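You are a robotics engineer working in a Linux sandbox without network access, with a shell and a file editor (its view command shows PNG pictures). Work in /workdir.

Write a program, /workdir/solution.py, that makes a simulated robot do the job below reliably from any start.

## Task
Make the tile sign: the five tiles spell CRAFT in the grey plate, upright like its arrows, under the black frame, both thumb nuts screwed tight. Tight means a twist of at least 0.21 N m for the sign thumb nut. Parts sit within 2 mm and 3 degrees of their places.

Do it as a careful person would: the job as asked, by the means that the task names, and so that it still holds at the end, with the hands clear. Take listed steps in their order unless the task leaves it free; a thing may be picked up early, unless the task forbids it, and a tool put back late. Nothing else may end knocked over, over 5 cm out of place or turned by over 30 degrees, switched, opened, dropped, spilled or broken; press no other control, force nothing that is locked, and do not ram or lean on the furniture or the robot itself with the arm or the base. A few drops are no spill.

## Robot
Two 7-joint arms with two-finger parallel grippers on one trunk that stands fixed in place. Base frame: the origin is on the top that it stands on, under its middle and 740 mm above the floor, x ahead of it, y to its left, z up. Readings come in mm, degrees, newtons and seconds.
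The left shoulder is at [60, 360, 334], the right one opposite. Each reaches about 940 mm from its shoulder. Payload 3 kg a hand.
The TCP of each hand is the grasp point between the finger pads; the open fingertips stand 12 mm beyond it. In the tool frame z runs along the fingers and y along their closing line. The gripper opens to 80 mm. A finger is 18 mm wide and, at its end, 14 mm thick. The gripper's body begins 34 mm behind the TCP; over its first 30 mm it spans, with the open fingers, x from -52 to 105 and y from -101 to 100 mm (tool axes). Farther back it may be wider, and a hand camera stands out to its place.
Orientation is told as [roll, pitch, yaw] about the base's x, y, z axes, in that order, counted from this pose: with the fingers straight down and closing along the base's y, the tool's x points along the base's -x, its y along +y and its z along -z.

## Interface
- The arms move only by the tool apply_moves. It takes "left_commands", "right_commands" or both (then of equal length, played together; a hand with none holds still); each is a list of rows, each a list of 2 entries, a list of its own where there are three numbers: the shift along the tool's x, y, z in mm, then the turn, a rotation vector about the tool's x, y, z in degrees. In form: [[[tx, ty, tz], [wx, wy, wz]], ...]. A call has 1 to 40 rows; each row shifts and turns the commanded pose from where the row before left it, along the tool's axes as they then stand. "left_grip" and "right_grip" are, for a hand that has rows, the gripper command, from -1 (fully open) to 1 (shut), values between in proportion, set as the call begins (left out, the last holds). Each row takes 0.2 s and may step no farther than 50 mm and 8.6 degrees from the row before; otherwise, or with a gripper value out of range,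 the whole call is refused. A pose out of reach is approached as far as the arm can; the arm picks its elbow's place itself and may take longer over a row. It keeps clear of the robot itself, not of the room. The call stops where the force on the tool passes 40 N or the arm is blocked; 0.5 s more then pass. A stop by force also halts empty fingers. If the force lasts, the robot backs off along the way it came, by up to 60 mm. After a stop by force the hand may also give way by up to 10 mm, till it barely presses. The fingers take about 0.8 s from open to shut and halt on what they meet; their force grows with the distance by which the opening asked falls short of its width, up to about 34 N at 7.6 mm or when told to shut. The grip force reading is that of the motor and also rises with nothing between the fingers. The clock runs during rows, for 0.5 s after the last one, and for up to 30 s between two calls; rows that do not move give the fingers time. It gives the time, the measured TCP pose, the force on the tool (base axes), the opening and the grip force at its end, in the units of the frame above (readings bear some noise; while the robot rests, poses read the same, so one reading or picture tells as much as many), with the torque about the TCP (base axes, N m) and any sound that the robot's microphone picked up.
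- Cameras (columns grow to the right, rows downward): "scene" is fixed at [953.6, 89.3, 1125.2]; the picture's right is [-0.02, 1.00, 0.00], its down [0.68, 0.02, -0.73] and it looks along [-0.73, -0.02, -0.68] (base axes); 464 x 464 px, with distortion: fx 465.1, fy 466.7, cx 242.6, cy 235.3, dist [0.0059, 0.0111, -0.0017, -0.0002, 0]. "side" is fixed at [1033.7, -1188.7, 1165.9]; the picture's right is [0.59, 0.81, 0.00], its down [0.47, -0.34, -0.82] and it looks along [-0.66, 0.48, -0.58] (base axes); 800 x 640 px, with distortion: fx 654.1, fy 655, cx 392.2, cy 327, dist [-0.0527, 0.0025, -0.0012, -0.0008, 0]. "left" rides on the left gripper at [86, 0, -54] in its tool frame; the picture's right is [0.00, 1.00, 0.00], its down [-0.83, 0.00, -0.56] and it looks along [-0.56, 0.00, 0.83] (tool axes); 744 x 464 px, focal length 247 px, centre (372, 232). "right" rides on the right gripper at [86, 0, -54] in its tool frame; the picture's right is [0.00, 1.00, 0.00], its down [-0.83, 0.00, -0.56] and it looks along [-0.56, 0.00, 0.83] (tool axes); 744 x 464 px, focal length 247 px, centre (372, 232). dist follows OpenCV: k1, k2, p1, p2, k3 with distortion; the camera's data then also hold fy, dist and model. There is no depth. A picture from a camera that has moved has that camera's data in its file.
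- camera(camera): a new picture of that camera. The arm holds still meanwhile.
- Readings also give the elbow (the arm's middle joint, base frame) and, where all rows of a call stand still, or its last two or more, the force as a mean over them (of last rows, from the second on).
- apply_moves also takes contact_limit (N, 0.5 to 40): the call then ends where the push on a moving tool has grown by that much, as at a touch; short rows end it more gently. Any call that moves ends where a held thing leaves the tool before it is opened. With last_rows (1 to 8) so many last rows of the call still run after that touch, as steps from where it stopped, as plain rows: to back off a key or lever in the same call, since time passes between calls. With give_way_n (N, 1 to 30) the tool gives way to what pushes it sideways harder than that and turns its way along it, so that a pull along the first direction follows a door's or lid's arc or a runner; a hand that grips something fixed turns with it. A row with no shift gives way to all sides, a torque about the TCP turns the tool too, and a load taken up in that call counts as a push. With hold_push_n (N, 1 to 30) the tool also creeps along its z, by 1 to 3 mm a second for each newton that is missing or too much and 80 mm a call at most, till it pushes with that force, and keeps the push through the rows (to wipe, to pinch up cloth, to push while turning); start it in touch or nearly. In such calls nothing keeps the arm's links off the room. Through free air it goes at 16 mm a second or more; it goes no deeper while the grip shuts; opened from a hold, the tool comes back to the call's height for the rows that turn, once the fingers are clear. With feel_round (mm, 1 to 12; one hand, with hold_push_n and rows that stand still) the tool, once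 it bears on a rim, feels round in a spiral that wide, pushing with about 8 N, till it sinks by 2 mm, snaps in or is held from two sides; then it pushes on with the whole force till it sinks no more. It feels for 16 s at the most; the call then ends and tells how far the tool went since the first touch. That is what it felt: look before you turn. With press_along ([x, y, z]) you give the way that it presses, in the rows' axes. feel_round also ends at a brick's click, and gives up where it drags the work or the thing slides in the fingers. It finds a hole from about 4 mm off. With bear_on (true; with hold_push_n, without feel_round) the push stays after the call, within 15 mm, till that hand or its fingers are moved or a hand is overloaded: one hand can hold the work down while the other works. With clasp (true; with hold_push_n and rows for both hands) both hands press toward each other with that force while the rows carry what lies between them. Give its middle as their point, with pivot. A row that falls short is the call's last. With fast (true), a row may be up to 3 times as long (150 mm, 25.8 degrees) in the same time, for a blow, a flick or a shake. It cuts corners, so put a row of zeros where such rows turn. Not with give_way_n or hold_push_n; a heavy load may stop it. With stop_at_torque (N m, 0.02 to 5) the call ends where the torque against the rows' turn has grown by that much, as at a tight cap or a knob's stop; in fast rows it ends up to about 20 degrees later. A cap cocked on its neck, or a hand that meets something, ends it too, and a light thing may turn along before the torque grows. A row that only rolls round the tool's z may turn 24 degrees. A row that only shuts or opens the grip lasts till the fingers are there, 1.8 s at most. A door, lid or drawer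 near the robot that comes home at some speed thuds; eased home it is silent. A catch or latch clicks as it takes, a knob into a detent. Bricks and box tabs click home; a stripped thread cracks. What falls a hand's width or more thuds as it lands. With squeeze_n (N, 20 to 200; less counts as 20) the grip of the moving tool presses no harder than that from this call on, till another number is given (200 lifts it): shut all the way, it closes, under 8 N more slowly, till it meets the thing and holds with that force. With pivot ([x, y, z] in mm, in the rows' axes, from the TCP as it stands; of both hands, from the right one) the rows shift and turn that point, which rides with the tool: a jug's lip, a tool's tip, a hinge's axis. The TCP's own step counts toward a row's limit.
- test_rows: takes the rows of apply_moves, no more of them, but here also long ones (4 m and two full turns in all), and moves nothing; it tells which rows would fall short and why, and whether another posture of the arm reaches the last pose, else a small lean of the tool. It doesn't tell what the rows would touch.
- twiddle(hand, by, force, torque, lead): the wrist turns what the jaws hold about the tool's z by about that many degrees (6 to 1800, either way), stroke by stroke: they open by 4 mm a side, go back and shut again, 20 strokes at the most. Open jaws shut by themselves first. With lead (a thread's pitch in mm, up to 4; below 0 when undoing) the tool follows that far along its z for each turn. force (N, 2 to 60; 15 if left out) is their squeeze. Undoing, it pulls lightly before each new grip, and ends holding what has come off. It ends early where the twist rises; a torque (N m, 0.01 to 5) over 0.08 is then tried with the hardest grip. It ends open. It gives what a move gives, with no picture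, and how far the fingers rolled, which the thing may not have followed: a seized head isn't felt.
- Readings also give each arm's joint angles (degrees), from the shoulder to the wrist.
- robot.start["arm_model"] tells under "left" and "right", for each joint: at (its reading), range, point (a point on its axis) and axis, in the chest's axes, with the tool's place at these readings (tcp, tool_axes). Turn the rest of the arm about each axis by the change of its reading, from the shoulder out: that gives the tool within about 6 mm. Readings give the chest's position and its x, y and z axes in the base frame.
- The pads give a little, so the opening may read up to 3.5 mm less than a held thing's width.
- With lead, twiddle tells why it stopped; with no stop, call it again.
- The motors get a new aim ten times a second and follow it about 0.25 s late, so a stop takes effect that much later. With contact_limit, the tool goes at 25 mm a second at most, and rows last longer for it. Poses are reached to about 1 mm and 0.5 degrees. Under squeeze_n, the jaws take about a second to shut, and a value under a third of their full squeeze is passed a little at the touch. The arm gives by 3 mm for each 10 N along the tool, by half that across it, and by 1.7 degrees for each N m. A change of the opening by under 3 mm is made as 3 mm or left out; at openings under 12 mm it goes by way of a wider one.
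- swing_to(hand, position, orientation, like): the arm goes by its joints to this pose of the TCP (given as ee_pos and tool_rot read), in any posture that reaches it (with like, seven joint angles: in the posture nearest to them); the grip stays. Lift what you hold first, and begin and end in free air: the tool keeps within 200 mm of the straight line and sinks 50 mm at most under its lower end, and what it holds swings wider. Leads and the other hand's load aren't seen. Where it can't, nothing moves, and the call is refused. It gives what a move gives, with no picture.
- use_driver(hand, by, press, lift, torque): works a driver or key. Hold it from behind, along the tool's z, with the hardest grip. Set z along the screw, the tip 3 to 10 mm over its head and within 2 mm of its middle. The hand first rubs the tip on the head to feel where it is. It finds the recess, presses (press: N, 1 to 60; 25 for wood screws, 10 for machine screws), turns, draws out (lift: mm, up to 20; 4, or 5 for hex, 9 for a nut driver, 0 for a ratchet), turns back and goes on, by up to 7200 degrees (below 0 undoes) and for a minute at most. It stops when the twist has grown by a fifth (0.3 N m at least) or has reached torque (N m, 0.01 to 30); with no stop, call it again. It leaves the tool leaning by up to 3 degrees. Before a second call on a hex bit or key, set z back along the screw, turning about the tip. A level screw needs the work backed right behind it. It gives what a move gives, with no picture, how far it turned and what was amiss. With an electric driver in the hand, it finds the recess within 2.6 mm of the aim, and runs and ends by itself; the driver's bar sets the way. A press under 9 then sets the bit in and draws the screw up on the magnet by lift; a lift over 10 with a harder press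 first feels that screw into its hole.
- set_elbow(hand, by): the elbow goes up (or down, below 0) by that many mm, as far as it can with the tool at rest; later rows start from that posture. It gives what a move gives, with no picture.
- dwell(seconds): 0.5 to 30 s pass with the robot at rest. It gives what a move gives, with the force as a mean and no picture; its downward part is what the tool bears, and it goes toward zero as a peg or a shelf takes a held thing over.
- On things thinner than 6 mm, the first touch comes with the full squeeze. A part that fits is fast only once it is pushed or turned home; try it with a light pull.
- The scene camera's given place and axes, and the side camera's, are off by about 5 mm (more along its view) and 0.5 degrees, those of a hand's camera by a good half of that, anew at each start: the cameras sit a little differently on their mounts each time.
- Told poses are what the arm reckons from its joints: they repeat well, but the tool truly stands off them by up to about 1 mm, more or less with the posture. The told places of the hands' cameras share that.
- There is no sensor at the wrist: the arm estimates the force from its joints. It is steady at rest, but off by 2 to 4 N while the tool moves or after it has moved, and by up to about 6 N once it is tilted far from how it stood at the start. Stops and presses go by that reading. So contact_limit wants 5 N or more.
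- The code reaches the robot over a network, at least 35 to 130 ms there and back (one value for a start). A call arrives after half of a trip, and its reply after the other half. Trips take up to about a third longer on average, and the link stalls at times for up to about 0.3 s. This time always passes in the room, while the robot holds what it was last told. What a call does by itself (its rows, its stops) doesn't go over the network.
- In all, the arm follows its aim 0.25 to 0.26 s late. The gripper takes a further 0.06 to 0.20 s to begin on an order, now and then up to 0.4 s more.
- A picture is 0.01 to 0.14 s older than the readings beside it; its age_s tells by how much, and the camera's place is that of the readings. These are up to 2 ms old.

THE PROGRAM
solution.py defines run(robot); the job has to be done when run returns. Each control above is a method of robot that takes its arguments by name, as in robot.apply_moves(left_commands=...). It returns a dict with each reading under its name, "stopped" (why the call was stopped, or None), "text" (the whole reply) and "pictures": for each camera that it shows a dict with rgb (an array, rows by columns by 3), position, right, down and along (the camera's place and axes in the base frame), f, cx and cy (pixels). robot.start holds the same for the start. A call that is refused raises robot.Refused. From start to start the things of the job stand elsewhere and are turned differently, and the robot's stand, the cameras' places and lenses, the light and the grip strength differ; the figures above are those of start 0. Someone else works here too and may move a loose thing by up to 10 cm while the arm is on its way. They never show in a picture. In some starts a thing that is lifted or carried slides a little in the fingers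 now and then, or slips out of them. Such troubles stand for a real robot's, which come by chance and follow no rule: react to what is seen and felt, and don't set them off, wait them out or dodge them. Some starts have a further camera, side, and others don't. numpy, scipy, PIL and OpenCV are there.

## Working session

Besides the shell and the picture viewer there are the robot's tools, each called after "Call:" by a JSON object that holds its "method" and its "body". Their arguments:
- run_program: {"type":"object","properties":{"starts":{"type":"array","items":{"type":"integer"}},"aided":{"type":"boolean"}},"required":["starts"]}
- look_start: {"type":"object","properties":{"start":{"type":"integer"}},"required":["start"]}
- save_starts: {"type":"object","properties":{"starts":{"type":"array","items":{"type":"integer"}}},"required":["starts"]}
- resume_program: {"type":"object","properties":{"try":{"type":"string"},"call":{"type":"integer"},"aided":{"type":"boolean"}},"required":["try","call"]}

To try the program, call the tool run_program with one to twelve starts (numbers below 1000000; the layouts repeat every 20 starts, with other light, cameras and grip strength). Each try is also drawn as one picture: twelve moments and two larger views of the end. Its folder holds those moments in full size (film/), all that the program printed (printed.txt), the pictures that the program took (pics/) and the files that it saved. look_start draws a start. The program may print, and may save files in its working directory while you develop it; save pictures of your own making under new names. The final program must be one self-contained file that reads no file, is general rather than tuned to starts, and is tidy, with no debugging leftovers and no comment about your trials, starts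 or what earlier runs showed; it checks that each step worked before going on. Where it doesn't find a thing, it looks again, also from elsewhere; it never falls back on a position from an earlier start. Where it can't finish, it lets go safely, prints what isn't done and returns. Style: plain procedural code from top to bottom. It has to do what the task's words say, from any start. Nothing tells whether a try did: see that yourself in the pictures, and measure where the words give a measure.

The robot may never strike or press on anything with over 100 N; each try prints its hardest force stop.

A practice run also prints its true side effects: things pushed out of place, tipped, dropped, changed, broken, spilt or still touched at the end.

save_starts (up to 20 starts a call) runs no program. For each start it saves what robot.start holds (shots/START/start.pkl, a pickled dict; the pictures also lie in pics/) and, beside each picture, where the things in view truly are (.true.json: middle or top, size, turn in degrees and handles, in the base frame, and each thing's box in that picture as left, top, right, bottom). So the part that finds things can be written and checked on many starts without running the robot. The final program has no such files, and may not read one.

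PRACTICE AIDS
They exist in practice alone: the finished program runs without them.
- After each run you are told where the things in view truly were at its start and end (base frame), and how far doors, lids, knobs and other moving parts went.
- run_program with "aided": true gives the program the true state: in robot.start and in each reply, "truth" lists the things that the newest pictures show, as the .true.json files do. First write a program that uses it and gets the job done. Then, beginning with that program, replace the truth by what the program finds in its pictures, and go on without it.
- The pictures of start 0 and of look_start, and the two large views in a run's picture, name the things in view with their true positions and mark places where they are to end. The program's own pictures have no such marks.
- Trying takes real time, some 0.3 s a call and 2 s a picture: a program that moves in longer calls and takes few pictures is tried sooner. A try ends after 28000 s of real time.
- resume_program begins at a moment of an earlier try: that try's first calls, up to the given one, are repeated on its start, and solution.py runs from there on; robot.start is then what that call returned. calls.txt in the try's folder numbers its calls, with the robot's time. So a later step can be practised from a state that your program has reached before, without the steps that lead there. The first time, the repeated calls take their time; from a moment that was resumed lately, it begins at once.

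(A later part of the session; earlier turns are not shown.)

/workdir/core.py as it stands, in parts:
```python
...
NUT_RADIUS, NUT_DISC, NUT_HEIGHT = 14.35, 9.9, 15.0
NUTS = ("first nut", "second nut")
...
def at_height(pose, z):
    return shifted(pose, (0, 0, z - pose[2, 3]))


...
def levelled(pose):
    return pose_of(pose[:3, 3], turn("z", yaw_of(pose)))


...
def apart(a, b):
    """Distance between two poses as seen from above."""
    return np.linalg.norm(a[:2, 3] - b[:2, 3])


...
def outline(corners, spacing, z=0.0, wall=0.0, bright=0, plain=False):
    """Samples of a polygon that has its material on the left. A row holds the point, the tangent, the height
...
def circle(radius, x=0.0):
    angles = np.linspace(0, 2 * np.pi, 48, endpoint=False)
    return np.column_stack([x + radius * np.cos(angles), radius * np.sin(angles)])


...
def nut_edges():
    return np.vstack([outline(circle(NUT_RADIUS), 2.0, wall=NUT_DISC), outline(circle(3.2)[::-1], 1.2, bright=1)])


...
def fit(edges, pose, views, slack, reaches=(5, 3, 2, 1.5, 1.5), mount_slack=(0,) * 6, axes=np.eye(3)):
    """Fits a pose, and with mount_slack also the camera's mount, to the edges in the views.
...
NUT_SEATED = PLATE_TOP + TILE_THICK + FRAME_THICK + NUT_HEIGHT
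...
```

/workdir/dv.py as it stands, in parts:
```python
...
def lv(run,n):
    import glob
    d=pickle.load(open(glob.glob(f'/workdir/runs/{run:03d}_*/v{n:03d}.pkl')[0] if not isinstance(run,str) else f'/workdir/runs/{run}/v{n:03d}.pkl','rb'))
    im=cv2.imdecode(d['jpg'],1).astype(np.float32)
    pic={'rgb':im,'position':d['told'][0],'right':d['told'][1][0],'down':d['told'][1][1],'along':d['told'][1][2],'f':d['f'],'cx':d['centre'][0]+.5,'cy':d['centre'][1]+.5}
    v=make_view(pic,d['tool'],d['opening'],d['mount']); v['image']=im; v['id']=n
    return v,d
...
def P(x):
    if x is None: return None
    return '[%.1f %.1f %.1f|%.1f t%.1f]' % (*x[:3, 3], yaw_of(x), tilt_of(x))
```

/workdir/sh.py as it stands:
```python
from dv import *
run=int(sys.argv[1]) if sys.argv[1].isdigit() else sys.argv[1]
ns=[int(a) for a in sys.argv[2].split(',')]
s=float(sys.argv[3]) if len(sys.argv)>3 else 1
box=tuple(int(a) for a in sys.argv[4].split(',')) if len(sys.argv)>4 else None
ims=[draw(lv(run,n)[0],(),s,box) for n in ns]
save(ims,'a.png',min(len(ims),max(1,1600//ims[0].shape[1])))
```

View /workdir/runs/026_start1/film.png

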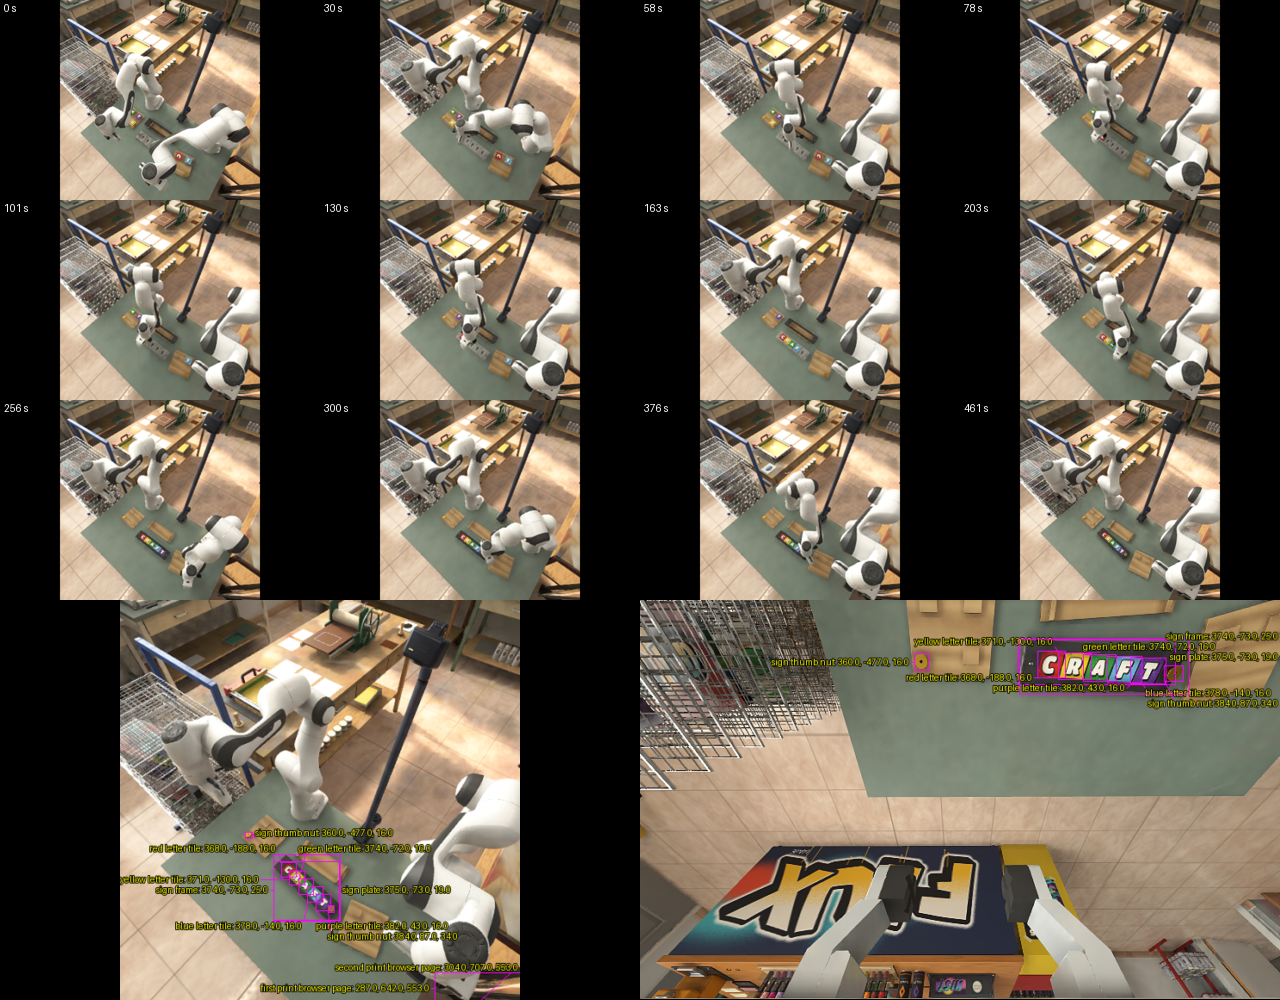

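```bash
cd /workdir && ./lq 026_start1 | grep -n 'bring frame' ; ./lg 026_start1 200 | sed -n '/>bring  frame/,$p' | head -260
```

```text
>bring  frame  
 >pick_up  frame
  choose_grasp  frame = (right T[0.0 -33.2 2.0|-0.0 t0.0] True) 
  #173 209s r apply T[384.6 51.2 65.7|91.5 t0.7] w31.2 q [ 44  24   7 132  -8  25 -34] F [0.1, 0.6, -0.5] M-0.13 G0  
  #174 210s r apply T[384.7 50.8 134.9|91.5 t0.7] w31.2 q [ 42  15  10 132  -5  34 -36] F [-0.3, 1.3, -0.1] M0.04 G0  
  #175 212s r swing T[236.5 -86.4 134.7|3.1 t0.2] w31.2 q [ 14 -19  53 168  34  28  31] F [-0.2, 1.4, 1.5] M0.08 G0  
  spot  frame v176 [236.46 -86.36  30.59] 25 = P[234.0 -87.9 25.6|92.8 t0.0] 
  #177 217s r swing T[267.2 -85.9 135.4|93.1 t0.0] w31.2 q [ 50 -10   3 166   1  24 -41] F [-0.8, 1.8, 1.1] M0.03 G0  
  #179 218s r apply T[266.5 -86.2 66.1|93.0 t0.1] w31.2 q [ 49   6   3 165  -2   9 -38] F [-0.1, -0.4, 1.1] M-0.03 G0  
  #181 219s r apply T[266.4 -86.5 41.0|92.9 t0.1] w31.2 q [ 50  12   1 164  -5   4 -37] F [-0.7, 1.3, 1.9] M0.06 G0  
  #182 221s r apply T[267.1 -86.6 27.2|92.9 t0.1] w31.2 q [ 51  16   0 163  -5   1 -36] F [-0.1, 0.8, 2.4] M0.14 G0  
  #183 222s r apply T[267.0 -86.6 27.2|93.0 t0.1] w18.0 q [ 51  16   0 163  -5   1 -36] F [-0.4, 0.6, 1.5] M0.07 G37 [] 
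 pick_up  = (right True) 
 >lay_frame  right
  #185 224s r apply T[266.9 -86.2 66.1|92.9 t0.1] w18.0 q [ 48   6   4 165  -3   9 -38] F [-1.7, 0.2, -1.3] M0.13 G37  
  #186 224s l apply T[429.7 389.7 540.1|-0.0 t0.1] w79.9 q [ -4 -32  -1 119   0  93  -4] F [1.2, -0.2, -0.7] M0.08 G0  
  #187 227s l swing T[383.0 149.3 134.9|-88.6 t0.1] w79.9 q [ 29  -4   4 159   1  25 -56] F [0.9, -0.7, -0.4] M0.06 G0  
  #189 228s l apply T[383.0 149.7 101.0|-88.6 t0.1] w79.9 q [ 29   3   4 159   0  18 -55] F [0.0, -0.9, 0.1] M0.23 G0  
  see_plate  v190 = True P[387.9 -64.5 10.8|91.5 t0.0]
  #192 230s r apply T[421.4 -64.5 65.3|91.5 t0.2] w18.0 q [ 39  18   0 143   0  19 -52] F [-1.3, 1.4, -1.5] M0.15 G37  
   fit see_frame_in_hand (v193) P[388.0 -64.8 62.9|91.5 t0.5] 0.62 33
  see_frame_in_hand  right = True 
   #194 231s r apply T[421.1 -63.9 57.7|92.9 t0.5] w18.0 q [ 40  19  -1 143  -1  18 -52] F [-0.5, 0.0, 0.3] M0.14 G37  
   #195 232s r apply T[421.2 -64.3 54.1|91.5 t0.6] w18.0 q [ 40  20  -1 142  -1  18 -51] F [-1.0, -0.5, 0.5] M0.18 G37  
  line_up  right T[421.3 -64.3 54.3|91.4 t0.5] 0.50 = None 
   fit see_frame_in_hand (v196) P[387.6 -64.6 51.4|91.4 t0.1] 0.54 24
  see_frame_in_hand  right = True 
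   #197 233s r apply T[421.0 -64.2 53.7|93.0 t0.6] w18.0 q [ 40  20  -1 142  -1  18 -52] F [-0.8, 0.0, 1.4] M0.03 G37  
   #198 234s r apply T[421.2 -64.4 49.2|91.6 t0.7] w18.0 q [ 40  21  -1 142  -1  17 -51] F [0.1, 1.5, 1.1] M0.03 G37  
  line_up  right T[421.4 -64.1 50.0|91.6 t0.6] 0.13 = None 
   #199 235s r apply T[421.2 -64.4 41.8|91.6 t0.7] w18.0 q [ 40  22  -1 142  -1  16 -51] F [0.4, -0.3, 0.6] M0.34 G38  
  sink  right 41.45 = 0.35 
   fit see_frame_in_hand (v200) P[387.7 -65.1 38.5|91.4 t0.3] 0.61 30
  see_frame_in_hand  right = True 
   #201 236s r apply T[421.0 -64.5 33.5|91.6 t0.6] w18.0 q [ 40  23  -1 142  -1  15 -51] F [-0.7, -0.5, 2.8] M0.15 G37  
  sink  right 33.50 8 = 0.00 
  #202 237s r apply T[421.0 -64.4 33.5|91.6 t0.6] w30.0 q [ 40  23  -1 142  -1  15 -51] F [-0.5, -0.1, 2.8] M0.16 G0  
  #203 238s r apply T[421.0 -64.4 65.8|91.6 t0.6] w30.0 q [ 40  18   0 143  -1  19 -51] F [-0.3, 1.3, -1.1] M0.15 G0  
 lay_frame  = True 
  #204 239s l apply T[382.4 150.4 134.8|-88.6 t0.1] w79.9 q [ 29  -4   4 159   1  25 -56] F [-0.5, 0.4, -1.1] M0.18 G0  
  #205 242s l swing T[430.1 390.2 540.6|-0.0 t0.1] w79.9 q [ -4 -32  -1 119   0  93  -4] F [1.0, 0.2, -0.1] M0.18 G0  
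  #206 243s r apply T[421.2 -64.7 135.1|91.6 t0.6] w30.0 q [ 39   7   0 144  -1  29 -51] F [-0.9, 0.5, -0.1] M0.08 G0  
  #207 246s r swing T[388.0 -64.4 134.8|1.5 t0.1] w30.0 q [ 45   4  -3 149   0  28  40] F [0.5, 0.3, 1.0] M0.22 G0  
  spot  frame v208 [387.48 -65.2   30.29] 25 = P[387.4 -65.6 26.5|91.4 t0.0] 
  see_plate  v208 = True P[387.9 -65.1 10.9|91.4 t0.0]
 check_frame  right frame = True 
bring  = True 
>bring  first nut  
 >pick_up  first nut
   #209 249s r swing T[429.7 -390.2 540.6|-0.0 t0.1] w30.0 q [ -4 -32  -1 119   0  93  -4] F [0.2, 1.6, -0.6] M0.02 G0  
  choose_grasp  first nut = (left T[0.0 0.0 3.0|-60.0 t0.0] True) 
  #211 250s l apply T[430.5 389.8 540.3|-0.1 t0.1] w42.0 q [ -4 -32  -1 119   0  93  -4] F [0.7, 0.4, -0.2] M0.19 G0  
  #212 252s l swing T[407.3 320.5 135.2|-59.8 t0.1] w42.0 q [  7  -9  -1 165   0  24 -53] F [-0.8, 0.5, 0.0] M0.28 G0  
  #214 254s l apply T[407.1 320.5 66.2|-59.8 t0.0] w42.0 q [  7   6  -1 164   0   9 -53] F [-0.1, -0.2, -0.7] M0.14 G0  
  spot  first nut v215 [406.99 320.73  18.22] 25 = P[405.4 317.1 22.7|0.0 t0.0] 
  #217 255s l apply T[405.5 317.3 66.5|-59.8 t0.0] w42.0 q [  8   6   0 164   0   9 -53] F [0.6, 0.5, -0.6] M0.16 G0  
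  #219 256s l apply T[404.8 316.8 39.5|-59.7 t0.1] w42.0 q [  7  13   0 163   0   4 -53] F [-0.4, -1.1, 0.4] M0.30 G0  
  #220 258s l apply T[405.3 317.1 25.4|-59.7 t0.0] w42.0 q [  7  16   0 162   0   2 -53] F [-0.5, -1.2, 1.8] M0.21 G0  
  #221 259s l apply T[405.2 317.1 25.4|-60.1 t0.1] w29.0 q [  7  16   0 162   0   2 -53] F [-0.5, -1.2, 1.6] M0.13 G37 [] 
 pick_up  = (left True) 
 >set_nut  left
   #223 262s l apply T[383.6 94.2 77.5|-28.7 t0.0] w29.0 q [ 35  11   4 152  -2  17  12] F [-0.4, 0.0, -1.1] M0.22 G37  
    fit fitted (v224) P[384.1 95.3 74.9|31.3 t1.2] 0.85 17
    fit fitted (v224) P[384.8 94.7 74.2|31.3 t0.0] 0.90 18
   see_in_hand  left v224 = True T[-1.3 0.2 3.3|-60.0 t0.0]
    spot  plate v224 [387.89 -65.06  10.86] 130 = None 
   see_plate  v224 = False P[387.9 -65.1 10.9|91.4 t0.0]
   #226 265s l apply T[383.6 94.4 77.8|-78.4 t0.1] w29.0 q [ 26  11  12 152  -8  17 -33] F [0.1, 0.3, 0.0] M0.14 G37  
    fit fitted (v227) P[384.6 95.0 75.4|-18.4 t0.2] 1.00 17
    fit fitted (v227) P[384.6 95.1 75.5|-18.4 t0.2] 1.00 17
   see_in_hand  left v227 = True T[-0.7 -1.0 2.3|-60.0 t0.0]
    spot  plate v227 [387.89 -65.06  10.86] 130 = None 
   see_plate  v227 = False P[387.9 -65.1 10.9|91.4 t0.0]
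   #229 268s l apply T[383.6 94.5 209.8|-28.8 t0.2] w29.0 q [ 26 -11  14 151   4  40   7] F [0.4, 0.1, -0.8] M0.10 G37  
    fit fitted (v230) P[383.8 95.6 207.4|31.2 t1.4] 0.85 17
    fit fitted (v230) P[384.3 95.2 206.7|31.2 t0.3] 1.00 20
   see_in_hand  left v230 = True T[-1.0 -0.2 3.1|-60.0 t0.1]
   see_plate  v230 = True P[388.6 -63.8 10.9|91.0 t0.0]
   #232 271s l apply T[384.2 94.6 78.1|-28.8 t0.2] w29.0 q [ 25  11  12 152  -8  17  16] F [-0.2, -1.2, -1.5] M0.16 G37  
  sight_load  left T[384.1 94.9 78.0|-28.6 t0.0] = True 
   #233 271s l apply T[385.1 94.8 64.1|-27.3 t0.2] w29.0 q [ 26  14  11 152  -9  15  19] F [-0.2, -0.2, -0.1] M0.32 G37  
   #234 272s l apply T[385.2 94.8 60.3|-28.6 t0.2] w29.0 q [ 26  15  10 152 -10  14  18] F [0.8, -1.5, -0.6] M0.23 G37  
   #235 273s l apply T[384.5 95.7 64.5|-27.6 t0.2] w29.0 q [ 26  14  11 152  -9  15  18] F [-0.2, -1.1, -1.1] M0.15 G37  
   #236 274s l apply T[384.8 95.9 61.0|-28.9 t0.2] w29.0 q [ 26  14  11 152 -10  14  17] F [0.2, -0.8, -0.6] M0.16 G37  
   #237 275s l apply T[384.7 95.8 64.6|-27.4 t0.2] w29.0 q [ 26  14  11 152  -9  15  18] F [0.7, 0.0, -0.9] M0.10 G37  
   #238 276s l apply T[385.0 95.4 61.1|-28.7 t0.2] w29.0 q [ 26  14  11 152 -10  14  18] F [0.4, -0.2, -0.1] M0.19 G37  
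  line_up  left T[385.1 95.4 60.5|-28.8 t0.1] = None 
   #239 278s l apply T[384.7 95.5 54.9|-28.7 t0.2] w29.0 q [ 27  16  10 151 -11  13  18] F [0.4, -0.3, 0.8] M0.08 G37  STOP row 4 (left hand): touch was asked; the commanded pose now li
  sink  left 48.02 = 6.88 
   #240 278s l apply T[383.7 96.5 64.2|-27.3 t0.2] w29.0 q [ 27  14  10 152 -10  14  19] F [1.2, -0.3, -1.3] M0.22 G37  
   #241 280s l apply T[384.0 96.0 60.2|-28.6 t0.2] w29.0 q [ 27  14  10 152 -11  14  18] F [1.1, -0.7, -0.2] M0.21 G37  
  line_up  left T[383.9 96.1 60.5|-28.8 t0.1] = None 
   #242 281s l apply T[383.8 95.3 54.7|-28.6 t0.2] w29.0 q [ 28  16   9 152 -11  13  19] F [0.3, -0.4, -0.5] M0.16 G37  STOP row 5 (left hand): touch was asked; the commanded pose now li
  sink  left 48.02 = 6.68 
   #243 282s l apply T[386.5 94.6 64.3|-27.3 t0.1] w29.0 q [ 27  14  10 151 -10  15  19] F [0.0, -0.3, -1.8] M0.13 G36  
   #244 283s l apply T[386.3 94.8 60.5|-28.8 t0.1] w29.0 q [ 27  15  10 151 -11  14  18] F [0.4, -0.9, 0.0] M0.20 G37  
  line_up  left T[386.3 94.8 60.5|-28.8 t0.1] = None 
   #245 284s l apply T[386.3 94.8 56.0|-28.8 t0.1] w29.0 q [ 27  16  10 151 -11  14  19] F [0.2, -0.9, 1.4] M0.27 G37  STOP row 3 (left hand): touch was asked; the commanded pose now li
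  sink  left 48.02 = 7.98 
   #246 285s l apply T[385.0 96.6 64.6|-27.2 t0.1] w29.0 q [ 27  14  10 152 -10  15  19] F [0.4, -0.8, -1.5] M0.03 G37  
   #247 286s l apply T[385.1 96.7 60.4|-28.8 t0.1] w29.0 q [ 27  14  10 152 -11  14  18] F [0.5, -0.7, -1.3] M0.15 G37  
  line_up  left T[385.1 96.8 60.5|-28.8 t0.1] = None 
   #248 288s l apply T[384.6 95.8 54.8|-28.7 t0.1] w29.0 q [ 27  16  10 151 -11  14  19] F [0.0, -0.6, -1.1] M0.33 G36  STOP row 4 (left hand): touch was asked; the commanded pose now li
  sink  left 48.02 = 6.78 
   #249 288s l apply T[384.9 94.3 65.0|-27.4 t0.1] w29.0 q [ 27  14  10 152 -10  15  19] F [0.4, -0.1, -2.4] M0.21 G37  
   #250 289s l apply T[384.9 94.3 60.6|-28.8 t0.1] w29.0 q [ 27  15  10 151 -11  14  18] F [0.4, 0.6, -0.7] M0.13 G37  
  line_up  left T[385.1 94.1 60.5|-28.8 t0.1] = None 
   #251 291s l apply T[384.9 94.3 55.1|-28.8 t0.1] w29.0 q [ 27  16  10 151 -11  14  19] F [0.4, 1.0, 0.6] M0.16 G37  STOP row 4 (left hand): touch was asked; the commanded pose now li
  sink  left 48.02 = 7.08 
   #252 291s l apply T[386.0 96.2 65.2|-27.4 t0.1] w29.0 q [ 27  14  10 152 -10  15  19] F [0.9, 0.0, -0.8] M0.20 G37  
   #253 293s l apply T[385.8 96.2 61.3|-28.7 t0.1] w29.0 q [ 27  14  10 152 -11  15  18] F [1.2, -0.4, -0.2] M0.24 G37  
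   #254 293s l apply T[386.2 95.6 65.2|-27.4 t0.1] w29.0 q [ 27  14  10 152 -10  15  19] F [1.2, -0.3, -1.1] M0.23 G37  
   #255 294s l apply T[386.3 95.9 60.7|-28.7 t0.1] w29.0 q [ 27  15  10 151 -11  15  18] F [0.4, -0.2, -0.1] M0.19 G37  
  line_up  left T[386.3 96.2 60.5|-28.8 t0.1] = None 
   #256 296s l apply T[386.8 95.5 55.7|-28.7 t0.1] w29.0 q [ 27  16  10 151 -11  14  19] F [0.0, 0.0, -0.2] M0.23 G37  STOP row 4 (left hand): touch was asked; the commanded pose now li
  sink  left 48.02 = 7.68 
   #257 297s l apply T[384.0 94.2 64.3|-27.4 t0.1] w29.0 q [ 27  14  10 152 -10  15  19] F [0.3, -0.1, -1.2] M0.14 G37  
   #258 298s l apply T[383.9 94.7 60.9|-28.8 t0.3] w29.0 q [ 27  14  10 152 -11  14  18] F [0.9, -0.2, -0.4] M0.18 G37  
  line_up  left T[383.9 94.7 60.5|-28.8 t0.1] = None 
   #259 299s l apply T[383.5 94.7 50.0|-28.8 t0.3] w29.0 q [ 28  16   9 151 -12  12  19] F [-0.3, 0.1, 0.3] M0.11 G37  STOP row 5 (left hand): touch was asked; the commanded pose now li
  sink  left 48.02 = 1.98 
  #260 300s l apply T[383.4 94.7 50.0|-28.8 t0.3] w41.0 q [ 28  16   9 151 -12  12  19] F [-0.2, -0.2, 0.0] M0.12 G0  
  #261 301s l apply T[383.3 94.7 79.4|-28.7 t0.1] w41.0 q [ 25  11  12 152  -8  17  16] F [0.1, 0.2, -1.3] M0.07 G0  
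 set_nut  = True 
   #262 302s l apply T[383.8 94.9 135.4|-28.8 t0.1] w41.0 q [ 24   0  15 153   0  26  11] F [1.3, 0.0, -0.6] M0.29 G0  
   #263 305s l swing T[429.6 390.0 540.4|0.1 t0.1] w41.0 q [ -4 -32   0 119   0  93  -4] F [-0.6, 0.1, -0.8] M0.10 G0  
   #264 307s r swing T[383.4 95.4 134.8|99.6 t0.2] w30.0 q [ 53  19   2 126  -2  36 -44] F [0.0, -0.7, 0.3] M0.05 G0  
   #266 308s r apply T[384.5 95.3 77.9|99.5 t0.0] w30.0 q [ 52  26   2 125  -2  29 -44] F [-0.7, 1.3, 1.4] M0.05 G0  
   #267 310s r apply T[384.3 95.3 77.5|24.1 t0.0] w41.0 q [ 68  27 -12 125  11  29  22] F [-1.0, 0.0, 1.1] M0.24 G0  
   #269 313s r apply T[384.1 95.9 77.8|174.9 t0.2] w41.0 q [  38   27   16  124  -15   30 -110] F [-0.6, 1.0, 0.6] M0.31 G0  
   fit see_on_stud (v268 v270) P[383.8 94.6 47.6|31.2 t0.0] 0.64 28
   fit see_on_stud (v268 v270) P[383.8 94.6 47.6|31.2 t0.0] 0.66 29
   fit see_on_stud (v268 v270) P[383.8 94.6 47.6|31.2 t0.0] 0.66 29
  see_on_stud  right first nut = True 
 check_nut  left first nut = True 
bring  = True 
>tighten  first nut
  #271 314s r apply T[384.0 94.2 66.8|176.0 t0.1] w41.0 q [  38   29   15  124  -16   29 -111] F [-0.3, 0.3, 2.2] M0.01 G0  
  #272 314s r apply T[384.2 94.5 63.3|174.6 t0.1] w41.0 q [  39   29   15  124  -16   28 -109] F [-0.3, 0.7, 1.8] M-0.02 G0  
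 line_up  right T[383.8 94.6 62.6|174.5 t0.0] = None 
  #273 316s r apply T[383.6 94.7 49.8|174.6 t0.1] w41.0 q [  39   31   14  124  -16   27 -108] F [-1.1, 1.3, 2.1] M0.05 G0  
 sink  right 49.59 = 0.21 
 >screw_down  right T[383.8 94.6 78.0|99.5 t0.0]
  #274 317s r apply T[383.7 95.2 49.4|-140.1 t0.2] w41.0 q [  29   33   24  123  -27   28 -147] F [-1.4, 1.6, 0.4] M0.01 G0  
  #275 321s r apply T[384.0 94.9 49.2|-20.8 t0.1] w29.0 q [ 80  33 -23 123  26  29  57] F [-2.2, 0.8, 1.5] M0.33 G37 [(40.0, 34.0)] 
  #276 324s r apply T[383.1 94.4 49.2|-140.1 t0.1] w41.0 q [  30   33   22  123  -26   28 -148] F [-1.0, 0.0, 0.9] M-0.14 G0  
  #277 328s r apply T[384.0 94.9 49.0|-20.6 t0.1] w29.0 q [ 80  33 -23 123  27  29  57] F [-1.2, -0.9, 4.1] M0.10 G37 [(39.0, 155.0)] 
  #278 331s r apply T[383.7 95.0 48.7|-140.1 t0.1] w41.0 q [  29   33   23  123  -27   28 -147] F [-0.2, -0.4, -0.6] M0.07 G0  
  #279 335s r apply T[384.0 95.2 48.2|-20.8 t0.1] w29.0 q [ 79  33 -23 123  26  28  57] F [-1.8, -0.2, 3.9] M0.09 G37 [(38.0, -86.0)] 
  #280 338s r apply T[383.6 94.3 47.5|-140.2 t0.2] w41.0 q [  30   33   23  123  -27   28 -147] F [-1.2, 1.2, 1.3] M0.02 G0  
  #281 341s r apply T[384.4 94.5 47.0|-20.9 t0.1] w29.0 q [ 80  33 -23 123  27  28  57] F [-0.7, 1.5, 0.7] M0.16 G38 [(38.0, 34.0)] 
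  #282 345s r apply T[383.9 94.5 46.8|-140.1 t0.2] w41.0 q [  30   33   23  123  -27   28 -146] F [-1.3, 0.1, -0.1] M0.19 G0  
  #283 348s r apply T[383.6 94.9 46.7|-20.6 t0.1] w29.0 q [ 79  33 -23 123  27  28  57] F [-1.8, 0.2, 4.1] M0.08 G37 [(37.0, 154.0)] 
  #284 352s r apply T[383.9 95.0 46.7|-139.9 t0.3] w41.0 q [  30   33   22  123  -26   28 -147] F [-0.7, 0.3, 0.3] M0.21 G0  
  #285 355s r apply T[384.0 94.8 46.1|-20.8 t0.2] w29.0 q [ 80  34 -24 123  28  28  56] F [-1.6, -1.2, 4.6] M0.20 G37 [(36.0, -87.0)] 
  #286 358s r apply T[384.0 94.6 45.3|-140.2 t0.1] w41.0 q [  30   33   22  123  -26   28 -147] F [-0.1, 0.6, 0.4] M-0.04 G0  
  #287 362s r apply T[384.1 94.7 45.0|-20.5 t0.1] w29.0 q [ 80  34 -24 123  28  28  56] F [-1.5, 0.6, 2.3] M0.08 G37 [(36.0, 33.0)] 
  #288 365s r apply T[384.2 94.0 44.4|-139.9 t0.1] w41.0 q [  30   33   22  123  -26   28 -147] F [-0.5, 2.0, 0.6] M-0.01 G0  
  #289 369s r apply T[384.3 94.2 44.0|-20.7 t0.1] w29.0 q [ 80  34 -24 123  28  28  56] F [0.1, -1.8, 1.9] M0.00 G37 [(35.0, 153.0)] 
  #290 372s r apply T[383.7 94.6 44.1|-139.9 t0.2] w41.0 q [  31   33   22  123  -26   28 -147] F [-0.2, -0.5, 0.2] M0.00 G0  
  #291 376s r apply T[383.7 94.2 43.8|-20.7 t0.1] w29.0 q [ 79  34 -23 123  27  28  57] F [-2.0, -0.4, 1.8] M-0.02 G37 [(34.0, -88.0)] 
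  #292 379s r apply T[383.5 94.9 43.9|-139.7 t0.1] w41.0 q [  30   34   23  123  -27   28 -147] F [0.6, 0.7, -0.3] M0.10 G0  
  #293 383s r apply T[383.6 95.4 43.8|-20.5 t0.2] w29.0 q [ 79  34 -23 123  27  28  56] F [-0.9, 1.9, 1.0] M0.34 G37 [(34.0, 137.0)] 
  #294 386s r apply T[384.3 94.7 43.7|-140.2 t0.1] w41.0 q [  30   34   22  123  -27   28 -147] F [-0.5, 0.6, 0.9] M-0.14 G0  
  #295 391s r apply T[384.8 94.8 44.0|99.8 t0.1] w29.0 q [ 55  31  -1 124   1  25 -46] F [2.5, 0.9, 1.2] M0.24 G37 [(34.0, 134.0)] 
   #296 393s r apply T[384.4 94.6 44.0|92.2 t0.2] w28.6 q [ 57  31  -2 124   3  25 -40] F [0.1, 0.7, 0.3] M0.08 G37 [(34.0, 134.0)] 
   #297 394s r apply T[383.9 94.6 43.5|92.2 t0.2] w40.6 q [ 57  31  -2 124   3  25 -40] F [-1.3, 0.8, -0.3] M0.12 G0  
  twist_borne  right = -0.04 
   #298 396s r apply T[384.4 94.9 43.5|85.5 t0.3] w28.8 q [ 58  31  -3 124   4  25 -34] F [-0.3, 1.2, 0.7] M0.74 G37 [(34.0, 134.0)] 
   #299 396s r apply T[383.4 94.4 43.8|84.4 t0.3] w40.8 q [ 58  31  -4 124   4  25 -33] F [-1.8, 0.9, 0.7] M0.00 G0  
  twist_borne  right = 0.74 
 screw_down  = True 
 #300 397s r apply T[383.4 94.4 43.8|84.4 t0.3] w40.8 q [ 58  31  -4 124   4  25 -33] F [-1.8, 0.9, 0.7] M0.01 G0  
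 #301 398s r apply T[383.5 94.3 78.3|84.4 t0.3] w40.8 q [ 58  26  -4 125   4  28 -32] F [-0.1, 0.7, -0.8] M0.12 G0  
 #302 399s r apply T[383.7 94.8 77.4|99.9 t0.1] w40.8 q [ 55  26   0 125   1  29 -46] F [-1.3, 0.0, -1.2] M0.24 G0  
  #304 401s r apply T[383.8 94.7 77.3|99.6 t0.1] w40.8 q [ 55  26   0 125   1  29 -46] F [-1.4, 0.0, -1.3] M0.24 G0  
  #305 403s r apply T[383.3 95.0 78.0|24.4 t0.1] w40.8 q [ 71  27 -15 125  14  29  21] F [-0.9, -0.1, 0.5] M0.04 G0  
  #307 405s r apply T[383.6 94.5 77.4|175.0 t0.1] w40.8 q [  41   27   13  125  -12   29 -112] F [-0.3, -1.1, 0.3] M0.03 G0  
  fit see_on_stud (v306 v308) P[384.1 90.7 41.1|31.2 t0.0] 0.48 22
  fit see_on_stud (v306 v308) P[384.2 90.9 41.3|31.2 t0.0] 0.50 23
  fit see_on_stud (v306 v308) P[383.6 93.9 49.0|31.2 t0.0] 0.14 6
 see_on_stud  right first nut = False 
  #309 406s r apply T[383.9 94.4 134.5|174.5 t0.1] w40.8 q [  39   20   16  126   -9   36 -114] F [-0.2, 1.0, -0.1] M0.13 G0  
  #310 409s r swing T[384.0 94.7 134.3|99.3 t0.1] w40.8 q [ 52  19   2 126  -2  36 -44] F [-0.2, -0.3, 1.7] M0.06 G0  
  #312 410s r apply T[384.2 94.6 77.9|99.5 t0.1] w40.8 q [ 52  26   2 125  -2  29 -43] F [-1.3, 1.4, 0.7] M0.04 G0  
  #313 412s r apply T[384.3 94.4 77.9|24.1 t0.2] w40.8 q [ 68  27 -12 125  11  29  23] F [-0.9, 0.6, 1.1] M-0.03 G0  
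  #315 414s r apply T[383.9 94.5 78.1|175.0 t0.1] w40.8 q [  36   27   17  125  -16   30 -110] F [-0.3, -0.5, 0.8] M0.07 G0  
  fit see_on_stud (v314 v316) P[384.0 90.6 41.1|31.2 t0.0] 0.48 22
  fit see_on_stud (v314 v316) P[384.1 91.1 41.3|31.2 t0.0] 0.50 22
  fit see_on_stud (v314 v316) P[383.8 95.1 48.9|31.2 t0.0] 0.05 2
 see_on_stud  right first nut = False 
  #317 415s r apply T[384.1 93.9 134.9|174.5 t0.2] w40.8 q [  34   20   20  126  -11   36 -112] F [0.0, 1.5, -0.1] M0.18 G0  
  #318 418s r swing T[384.1 95.1 134.8|99.4 t0.1] w40.8 q [ 52  19   2 126  -1  36 -44] F [-0.6, 0.7, 0.2] M0.03 G0  
  #320 419s r apply T[383.4 94.4 77.7|99.5 t0.1] w40.8 q [ 52  26   2 125  -2  29 -44] F [-0.9, -1.1, 1.4] M-0.03 G0  
  #321 421s r apply T[383.5 94.5 77.7|24.3 t0.1] w40.8 q [ 68  27 -12 125  11  29  22] F [-1.0, 0.5, 0.2] M0.10 G0  
  #323 423s r apply T[384.1 95.1 78.2|174.7 t0.3] w40.8 q [  37   27   16  125  -16   30 -109] F [-1.8, 0.0, 0.6] M0.16 G0  
  fit see_on_stud (v322 v324) P[384.6 90.4 41.2|31.2 t0.0] 0.57 26
  fit see_on_stud (v322 v324) P[384.5 90.7 41.6|31.2 t0.0] 0.57 26
  fit see_on_stud (v322 v324) P[384.2 94.9 49.4|31.2 t0.0] 0.07 3
 see_on_stud  right first nut = True 
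  #325 424s r apply T[384.5 90.5 60.9|176.0 t0.3] w40.8 q [  37   29   16  125  -17   28 -110] F [-0.8, 1.2, 1.5] M0.01 G0  
  #326 425s r apply T[384.4 90.8 57.3|174.6 t0.3] w40.8 q [  38   30   15  125  -17   27 -108] F [-1.1, -0.4, 2.4] M0.11 G0  
 line_up  right T[384.6 90.4 57.0|174.5 t0.0] = None 
  #327 426s r apply T[384.6 90.9 44.0|174.6 t0.3] w40.8 q [  38   32   14  124  -18   26 -108] F [-0.4, 1.1, 2.9] M0.20 G0  
 sink  right 44.00 = 0.00 
 >screw_down  right T[384.6 90.4 78.0|99.2 t0.0]
  #328 428s r apply T[385.2 89.5 43.7|-140.4 t0.0] w40.8 q [  30   33   22  124  -26   28 -147] F [-0.3, 0.1, 0.9] M0.05 G0  
  #329 432s r apply T[385.3 90.1 44.0|-20.5 t0.1] w29.3 q [ 79  33 -23 124  27  28  56] F [0.0, 0.0, 0.5] M0.33 G37 [(34.0, 128.0)] 
  #330 435s r apply T[384.4 90.0 43.8|-140.5 t0.0] w41.3 q [  29   33   23  124  -27   28 -146] F [0.2, -0.2, -1.0] M0.11 G0  
  #331 440s r apply T[385.7 90.6 44.4|99.6 t0.1] w29.3 q [ 55  30  -1 125   0  25 -46] F [3.9, -0.3, 0.7] M0.56 G37 [(34.0, 126.0)] 
   #332 442s r apply T[385.9 90.4 44.4|92.1 t0.1] w29.0 q [ 56  30  -2 125   2  25 -39] F [3.0, 2.2, -0.1] M0.41 G38 [(34.0, 126.0)] 
   #333 443s r apply T[384.7 90.0 44.1|92.0 t0.1] w41.0 q [ 56  30  -2 125   2  25 -39] F [0.0, 0.4, 0.4] M0.27 G0  
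  twist_borne  right = 0.14 
   #334 444s r apply T[385.2 90.0 44.1|84.6 t0.1] w28.8 q [ 58  30  -3 125   4  25 -33] F [-0.1, 0.3, 2.1] M0.08 G37 [(34.0, 126.0)] 
   #335 445s r apply T[384.8 90.4 44.0|84.6 t0.1] w40.8 q [ 58  30  -3 125   4  25 -33] F [-0.4, 0.8, 1.9] M0.06 G0  
  twist_borne  right = 0.02 
   #336 447s r apply T[385.2 90.1 44.1|77.6 t0.2] w28.6 q [ 59  30  -4 125   5  25 -27] F [2.0, 1.2, 0.0] M0.48 G38 [(34.0, 126.0)] 
   #337 448s r apply T[384.6 90.5 43.9|76.6 t0.2] w40.6 q [ 59  30  -4 125   5  25 -26] F [-0.8, 1.0, 1.2] M-0.04 G0  
  twist_borne  right = 0.52 
 screw_down  = True 
 #338 449s r apply T[384.7 90.5 44.0|76.6 t0.2] w40.6 q [ 59  30  -4 125   5  25 -26] F [-0.8, 1.0, 1.2] M-0.04 G0  
 #339 450s r apply T[384.5 90.3 77.7|76.6 t0.2] w40.6 q [ 59  26  -5 126   4  28 -25] F [-1.5, -0.6, 0.3] M0.04 G0  
 #340 451s r apply T[384.0 90.5 77.7|99.6 t0.2] w40.6 q [ 54  26   0 126   0  28 -45] F [0.1, -0.9, 0.5] M-0.03 G0  
  #342 453s r apply T[384.3 90.3 77.6|99.1 t0.2] w40.6 q [ 54  26   0 126   0  28 -45] F [0.3, -0.8, 0.2] M0.03 G0  
  #343 454s r apply T[384.3 90.1 77.3|24.0 t0.2] w40.6 q [ 70  27 -15 125  13  29  21] F [0.2, 1.2, 0.7] M0.19 G0  
  #345 457s r apply T[384.6 90.8 77.9|174.8 t0.2] w40.6 q [  41   26   13  126  -12   29 -112] F [-1.3, 0.8, 0.7] M0.08 G0  
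  fit see_on_stud (v344 v346) P[384.6 87.3 41.3|31.2 t0.0] 0.52 24
  fit see_on_stud (v344 v346) P[384.6 87.3 41.3|31.2 t0.0] 0.52 24
  fit see_on_stud (v344 v346) P[385.1 91.1 49.4|31.2 t0.0] 0.09 4
 see_on_stud  right first nut = False 
tighten  = False 
#347 458s r apply T[384.2 90.6 135.2|174.4 t0.0] w40.6 q [  38   19   16  126   -9   36 -114] F [-1.2, 0.1, -0.6] M0.12 G0  
#348 461s r swing T[429.7 -390.3 540.2|-0.2 t0.1] w40.6 q [ -4 -32   0 119   0  93  -4] F [0.1, 1.6, 0.3] M0.10 G0  
Not done: first nut, second nut
END ['C', 'R', 'A', 'F', 'T', 'frame'] {'first nut': 1} 348 calls 452 s
```

```bash
cd /workdir && cat dv.py && python3 sh.py 26 268,270,306,308,344,346 3 290,170,460,330
```

```text
import pickle,cv2,numpy as np,sys,os
exec(open('/workdir/core.py').read())
np.set_printoptions(suppress=True,precision=2,linewidth=200)
def lv(run,n):
    import glob
    d=pickle.load(open(glob.glob(f'/workdir/runs/{run:03d}_*/v{n:03d}.pkl')[0] if not isinstance(run,str) else f'/workdir/runs/{run}/v{n:03d}.pkl','rb'))
    im=cv2.imdecode(d['jpg'],1).astype(np.float32)
    pic={'rgb':im,'position':d['told'][0],'right':d['told'][1][0],'down':d['told'][1][1],'along':d['told'][1][2],'f':d['f'],'cx':d['centre'][0]+.5,'cy':d['centre'][1]+.5}
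    v=make_view(pic,d['tool'],d['opening'],d['mount']); v['image']=im; v['id']=n
    return v,d
def draw(v,items=(),s=2,box=None,label=None):
    im=np.clip(v['image'],0,255).astype(np.uint8)
    x0,y0,x1,y1=box or (0,0,im.shape[1],im.shape[0])
    im=cv2.resize(im[y0:y1,x0:x1],None,fx=s,fy=s,interpolation=cv2.INTER_CUBIC)
    for edges,pose in items:
        rows,hits,normals,found,sure,off=find_edges(v,edges,pose,3)
        px=project(v,carry(pose,rows[:,:3]))
        for p,f,su,o in zip(px,found,sure,off):
            c=(0,255,0) if f and abs(o)<0.9 else (255,0,0)
            if not su: c=(0,120,255) if c[0]==0 else (255,160,0)
            cv2.circle(im,tuple(int(round(t)) for t in ((p-(x0,y0)+.5)*s-.5)),1,c,-1)
    cv2.putText(im,label or 'v%d'%v['id'],(4,16),0,0.6,(255,255,0),2)
    return im
def save(ims,out,cols=2):
    ims=list(ims)
    while len(ims)%cols: ims.append(ims[0]*0)
    cv2.imwrite('/workdir/v/'+out,np.vstack([np.hstack(ims[i:i+cols]) for i in range(0,len(ims),cols)])[...,::-1])
def P(x):
    if x is None: return None
    return '[%.1f %.1f %.1f|%.1f t%.1f]' % (*x[:3, 3], yaw_of(x), tilt_of(x))
```

View /workdir/v/a.png

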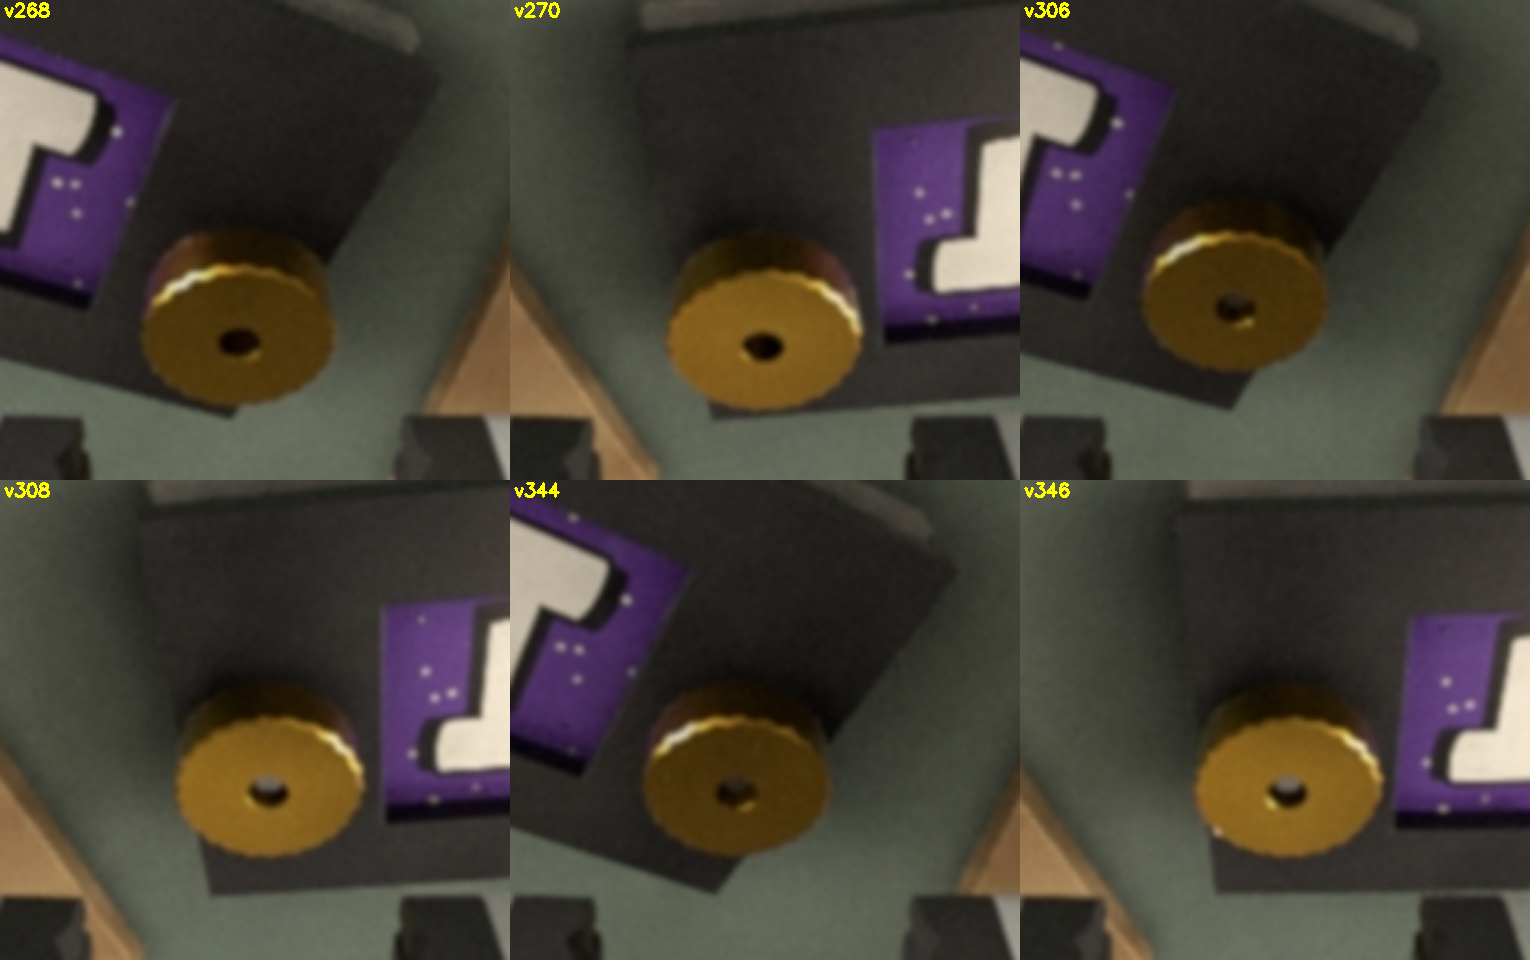

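```bash
cd /workdir && ls runs; for r in runs/01[2-9]* runs/02[0-4]*; do echo $r; grep -h 'fit see_on_stud\|fit see_nut' $r/printed.txt | sort -u | head -8; done; cat > t40.py <<'E'
from dv import *
pairs=[(26,268,270),(26,306,308),(26,314,316),(26,322,324),(26,344,346)]
for r,a,b in pairs:
    (v1,d),(v2,_)=lv(r,a),lv(r,b)
    nut=[d['job']['where'][n] for n in NUTS]; nut=min(nut,key=lambda p:apart(p,v1['tool']))
    tr=[(x['centre'],x['yaw']) for x in d['truth'] if 'nut' in x['name'] and x['centre'][2]>28]
    print(r,a,tr)
    for nm,ed in (('rim',outline(circle(NUT_RADIUS+.1),2.0)),('rim+hole',np.vstack([outline(circle(NUT_RADIUS+.1),2.0),outline(circle(3.2)[::-1],1.2,bright=1)])),('hole',outline(circle(3.2)[::-1],0.6,bright=1)),('nut',nut_edges())):
        out=[fit(ed,at_height(levelled(nut),NUT_SEATED+rise),[v1,v2],(4,4,4,0,0,0),(7,4,2,1.5,1.5)) for rise in (0,3,6)]
        print('  ',nm,*['%s %.2f'%(P(o[0]),o[2]) for o in out])
E
python3 t40.py
```

```text
002_start18
003_start0
004_start0
005_start0
006_start8
006_start9
007_start8
008_start8
009_start8
010_start8
011_start8
012_start8
013_start8
014_start8
015_start8
016_start8
017_start8
018_start8
019_start8
020_start8
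021_start0
021_start1
022_start1
023_start1
024_start0
025_start0
025_start1
026_start1
runs/012_start8
runs/013_start8
runs/014_start8
runs/015_start8
runs/016_start8
runs/017_start8
runs/018_start8
runs/019_start8
runs/020_start8
runs/021_start0
runs/021_start1
runs/022_start1
runs/023_start1
runs/024_start0
26 268 [([383.0, 94.0, 40.0], -85.0)]
   rim [383.8 94.6 47.6|31.2 t0.0] 0.64 [383.8 94.6 47.6|31.2 t0.0] 0.66 [383.8 94.6 47.6|31.2 t0.0] 0.64
   rim+hole [383.8 94.7 47.5|31.2 t0.0] 0.73 [383.8 94.7 47.5|31.2 t0.0] 0.73 [383.8 94.7 47.5|31.2 t0.0] 0.73
   hole [383.7 94.8 47.4|31.2 t0.0] 0.97 [383.7 94.8 47.4|31.2 t0.0] 0.97 [383.7 94.8 47.4|31.2 t0.0] 0.97
   nut [383.8 94.7 47.6|31.2 t0.0] 0.79 [383.8 94.7 47.6|31.2 t0.0] 0.79 [383.8 94.7 47.6|31.2 t0.0] 0.79
26 306 [([384.0, 91.0, 34.0], 134.0)]
   rim [384.1 90.7 41.1|31.2 t0.0] 0.48 [384.2 90.9 41.3|31.2 t0.0] 0.52 [383.6 94.4 49.0|31.2 t0.0] 0.09
   rim+hole [384.1 90.8 41.1|31.2 t0.0] 0.61 [384.1 90.9 41.1|31.2 t0.0] 0.58 [383.9 95.0 48.9|31.2 t0.0] 0.08
   hole [383.3 95.7 39.7|31.2 t0.0] 0.06 [383.8 94.6 45.0|31.2 t0.0] 0.00 [385.9 97.1 46.3|31.2 t0.0] 0.15
   nut [384.1 90.7 41.1|31.2 t0.0] 0.67 [386.6 92.8 45.5|31.2 t0.0] 0.17 [383.9 90.7 49.3|31.2 t0.0] 0.24
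26 314 [([384.0, 91.0, 34.0], 134.0)]
   rim [384.0 90.6 41.1|31.2 t0.0] 0.48 [384.1 90.9 41.3|31.2 t0.0] 0.48 [383.7 93.9 49.0|31.2 t0.0] 0.09
   rim+hole [384.0 90.7 41.1|31.2 t0.0] 0.55 [384.0 92.4 42.0|31.2 t0.0] 0.13 [383.9 95.0 48.9|31.2 t0.0] 0.05
   hole [383.8 94.6 42.0|31.2 t0.0] 0.00 [383.8 94.6 45.0|31.2 t0.0] 0.00 [385.5 96.3 46.9|31.2 t0.0] 0.18
   nut [384.0 90.6 41.2|31.2 t0.0] 0.64 [384.5 94.6 45.9|31.2 t0.0] 0.07 [383.9 90.6 49.3|31.2 t0.0] 0.25
26 322 [([384.0, 91.0, 34.0], 134.0)]
   rim [384.5 90.5 41.2|31.2 t0.0] 0.54 [384.5 90.7 41.6|31.2 t0.0] 0.59 [384.2 94.9 49.4|31.2 t0.0] 0.07
   rim+hole [384.2 90.6 41.3|31.2 t0.0] 0.53 [384.2 91.3 41.7|31.2 t0.0] 0.34 [384.0 94.9 49.2|31.2 t0.0] 0.06
   hole [383.2 95.7 39.0|31.2 t0.0] 0.12 [383.2 96.1 45.2|31.2 t0.0] 0.09 [386.0 96.9 46.6|31.2 t0.0] 0.24
   nut [384.1 90.6 41.4|31.2 t0.0] 0.69 [383.9 95.4 45.8|31.2 t0.0] 0.13 [384.2 91.4 49.5|31.2 t0.0] 0.17
26 344 [([384.0, 87.0, 34.0], 126.0)]
   rim [384.6 87.3 41.3|31.2 t0.0] 0.52 [384.6 87.3 41.3|31.2 t0.0] 0.52 [385.0 91.1 49.4|31.2 t0.0] 0.09
   rim+hole [384.6 87.4 41.3|31.2 t0.0] 0.61 [384.6 87.4 41.3|31.2 t0.0] 0.61 [384.9 91.1 49.3|31.2 t0.0] 0.10
   hole [384.7 87.5 41.1|31.2 t0.0] 0.78 [384.6 90.4 45.0|31.2 t0.0] 0.00 [386.2 93.1 47.0|31.2 t0.0] 0.19
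   nut [384.6 87.3 41.4|31.2 t0.0] 0.66 [384.7 88.2 41.5|31.2 t0.0] 0.33 [384.6 88.0 49.7|31.2 t0.0] 0.17
```

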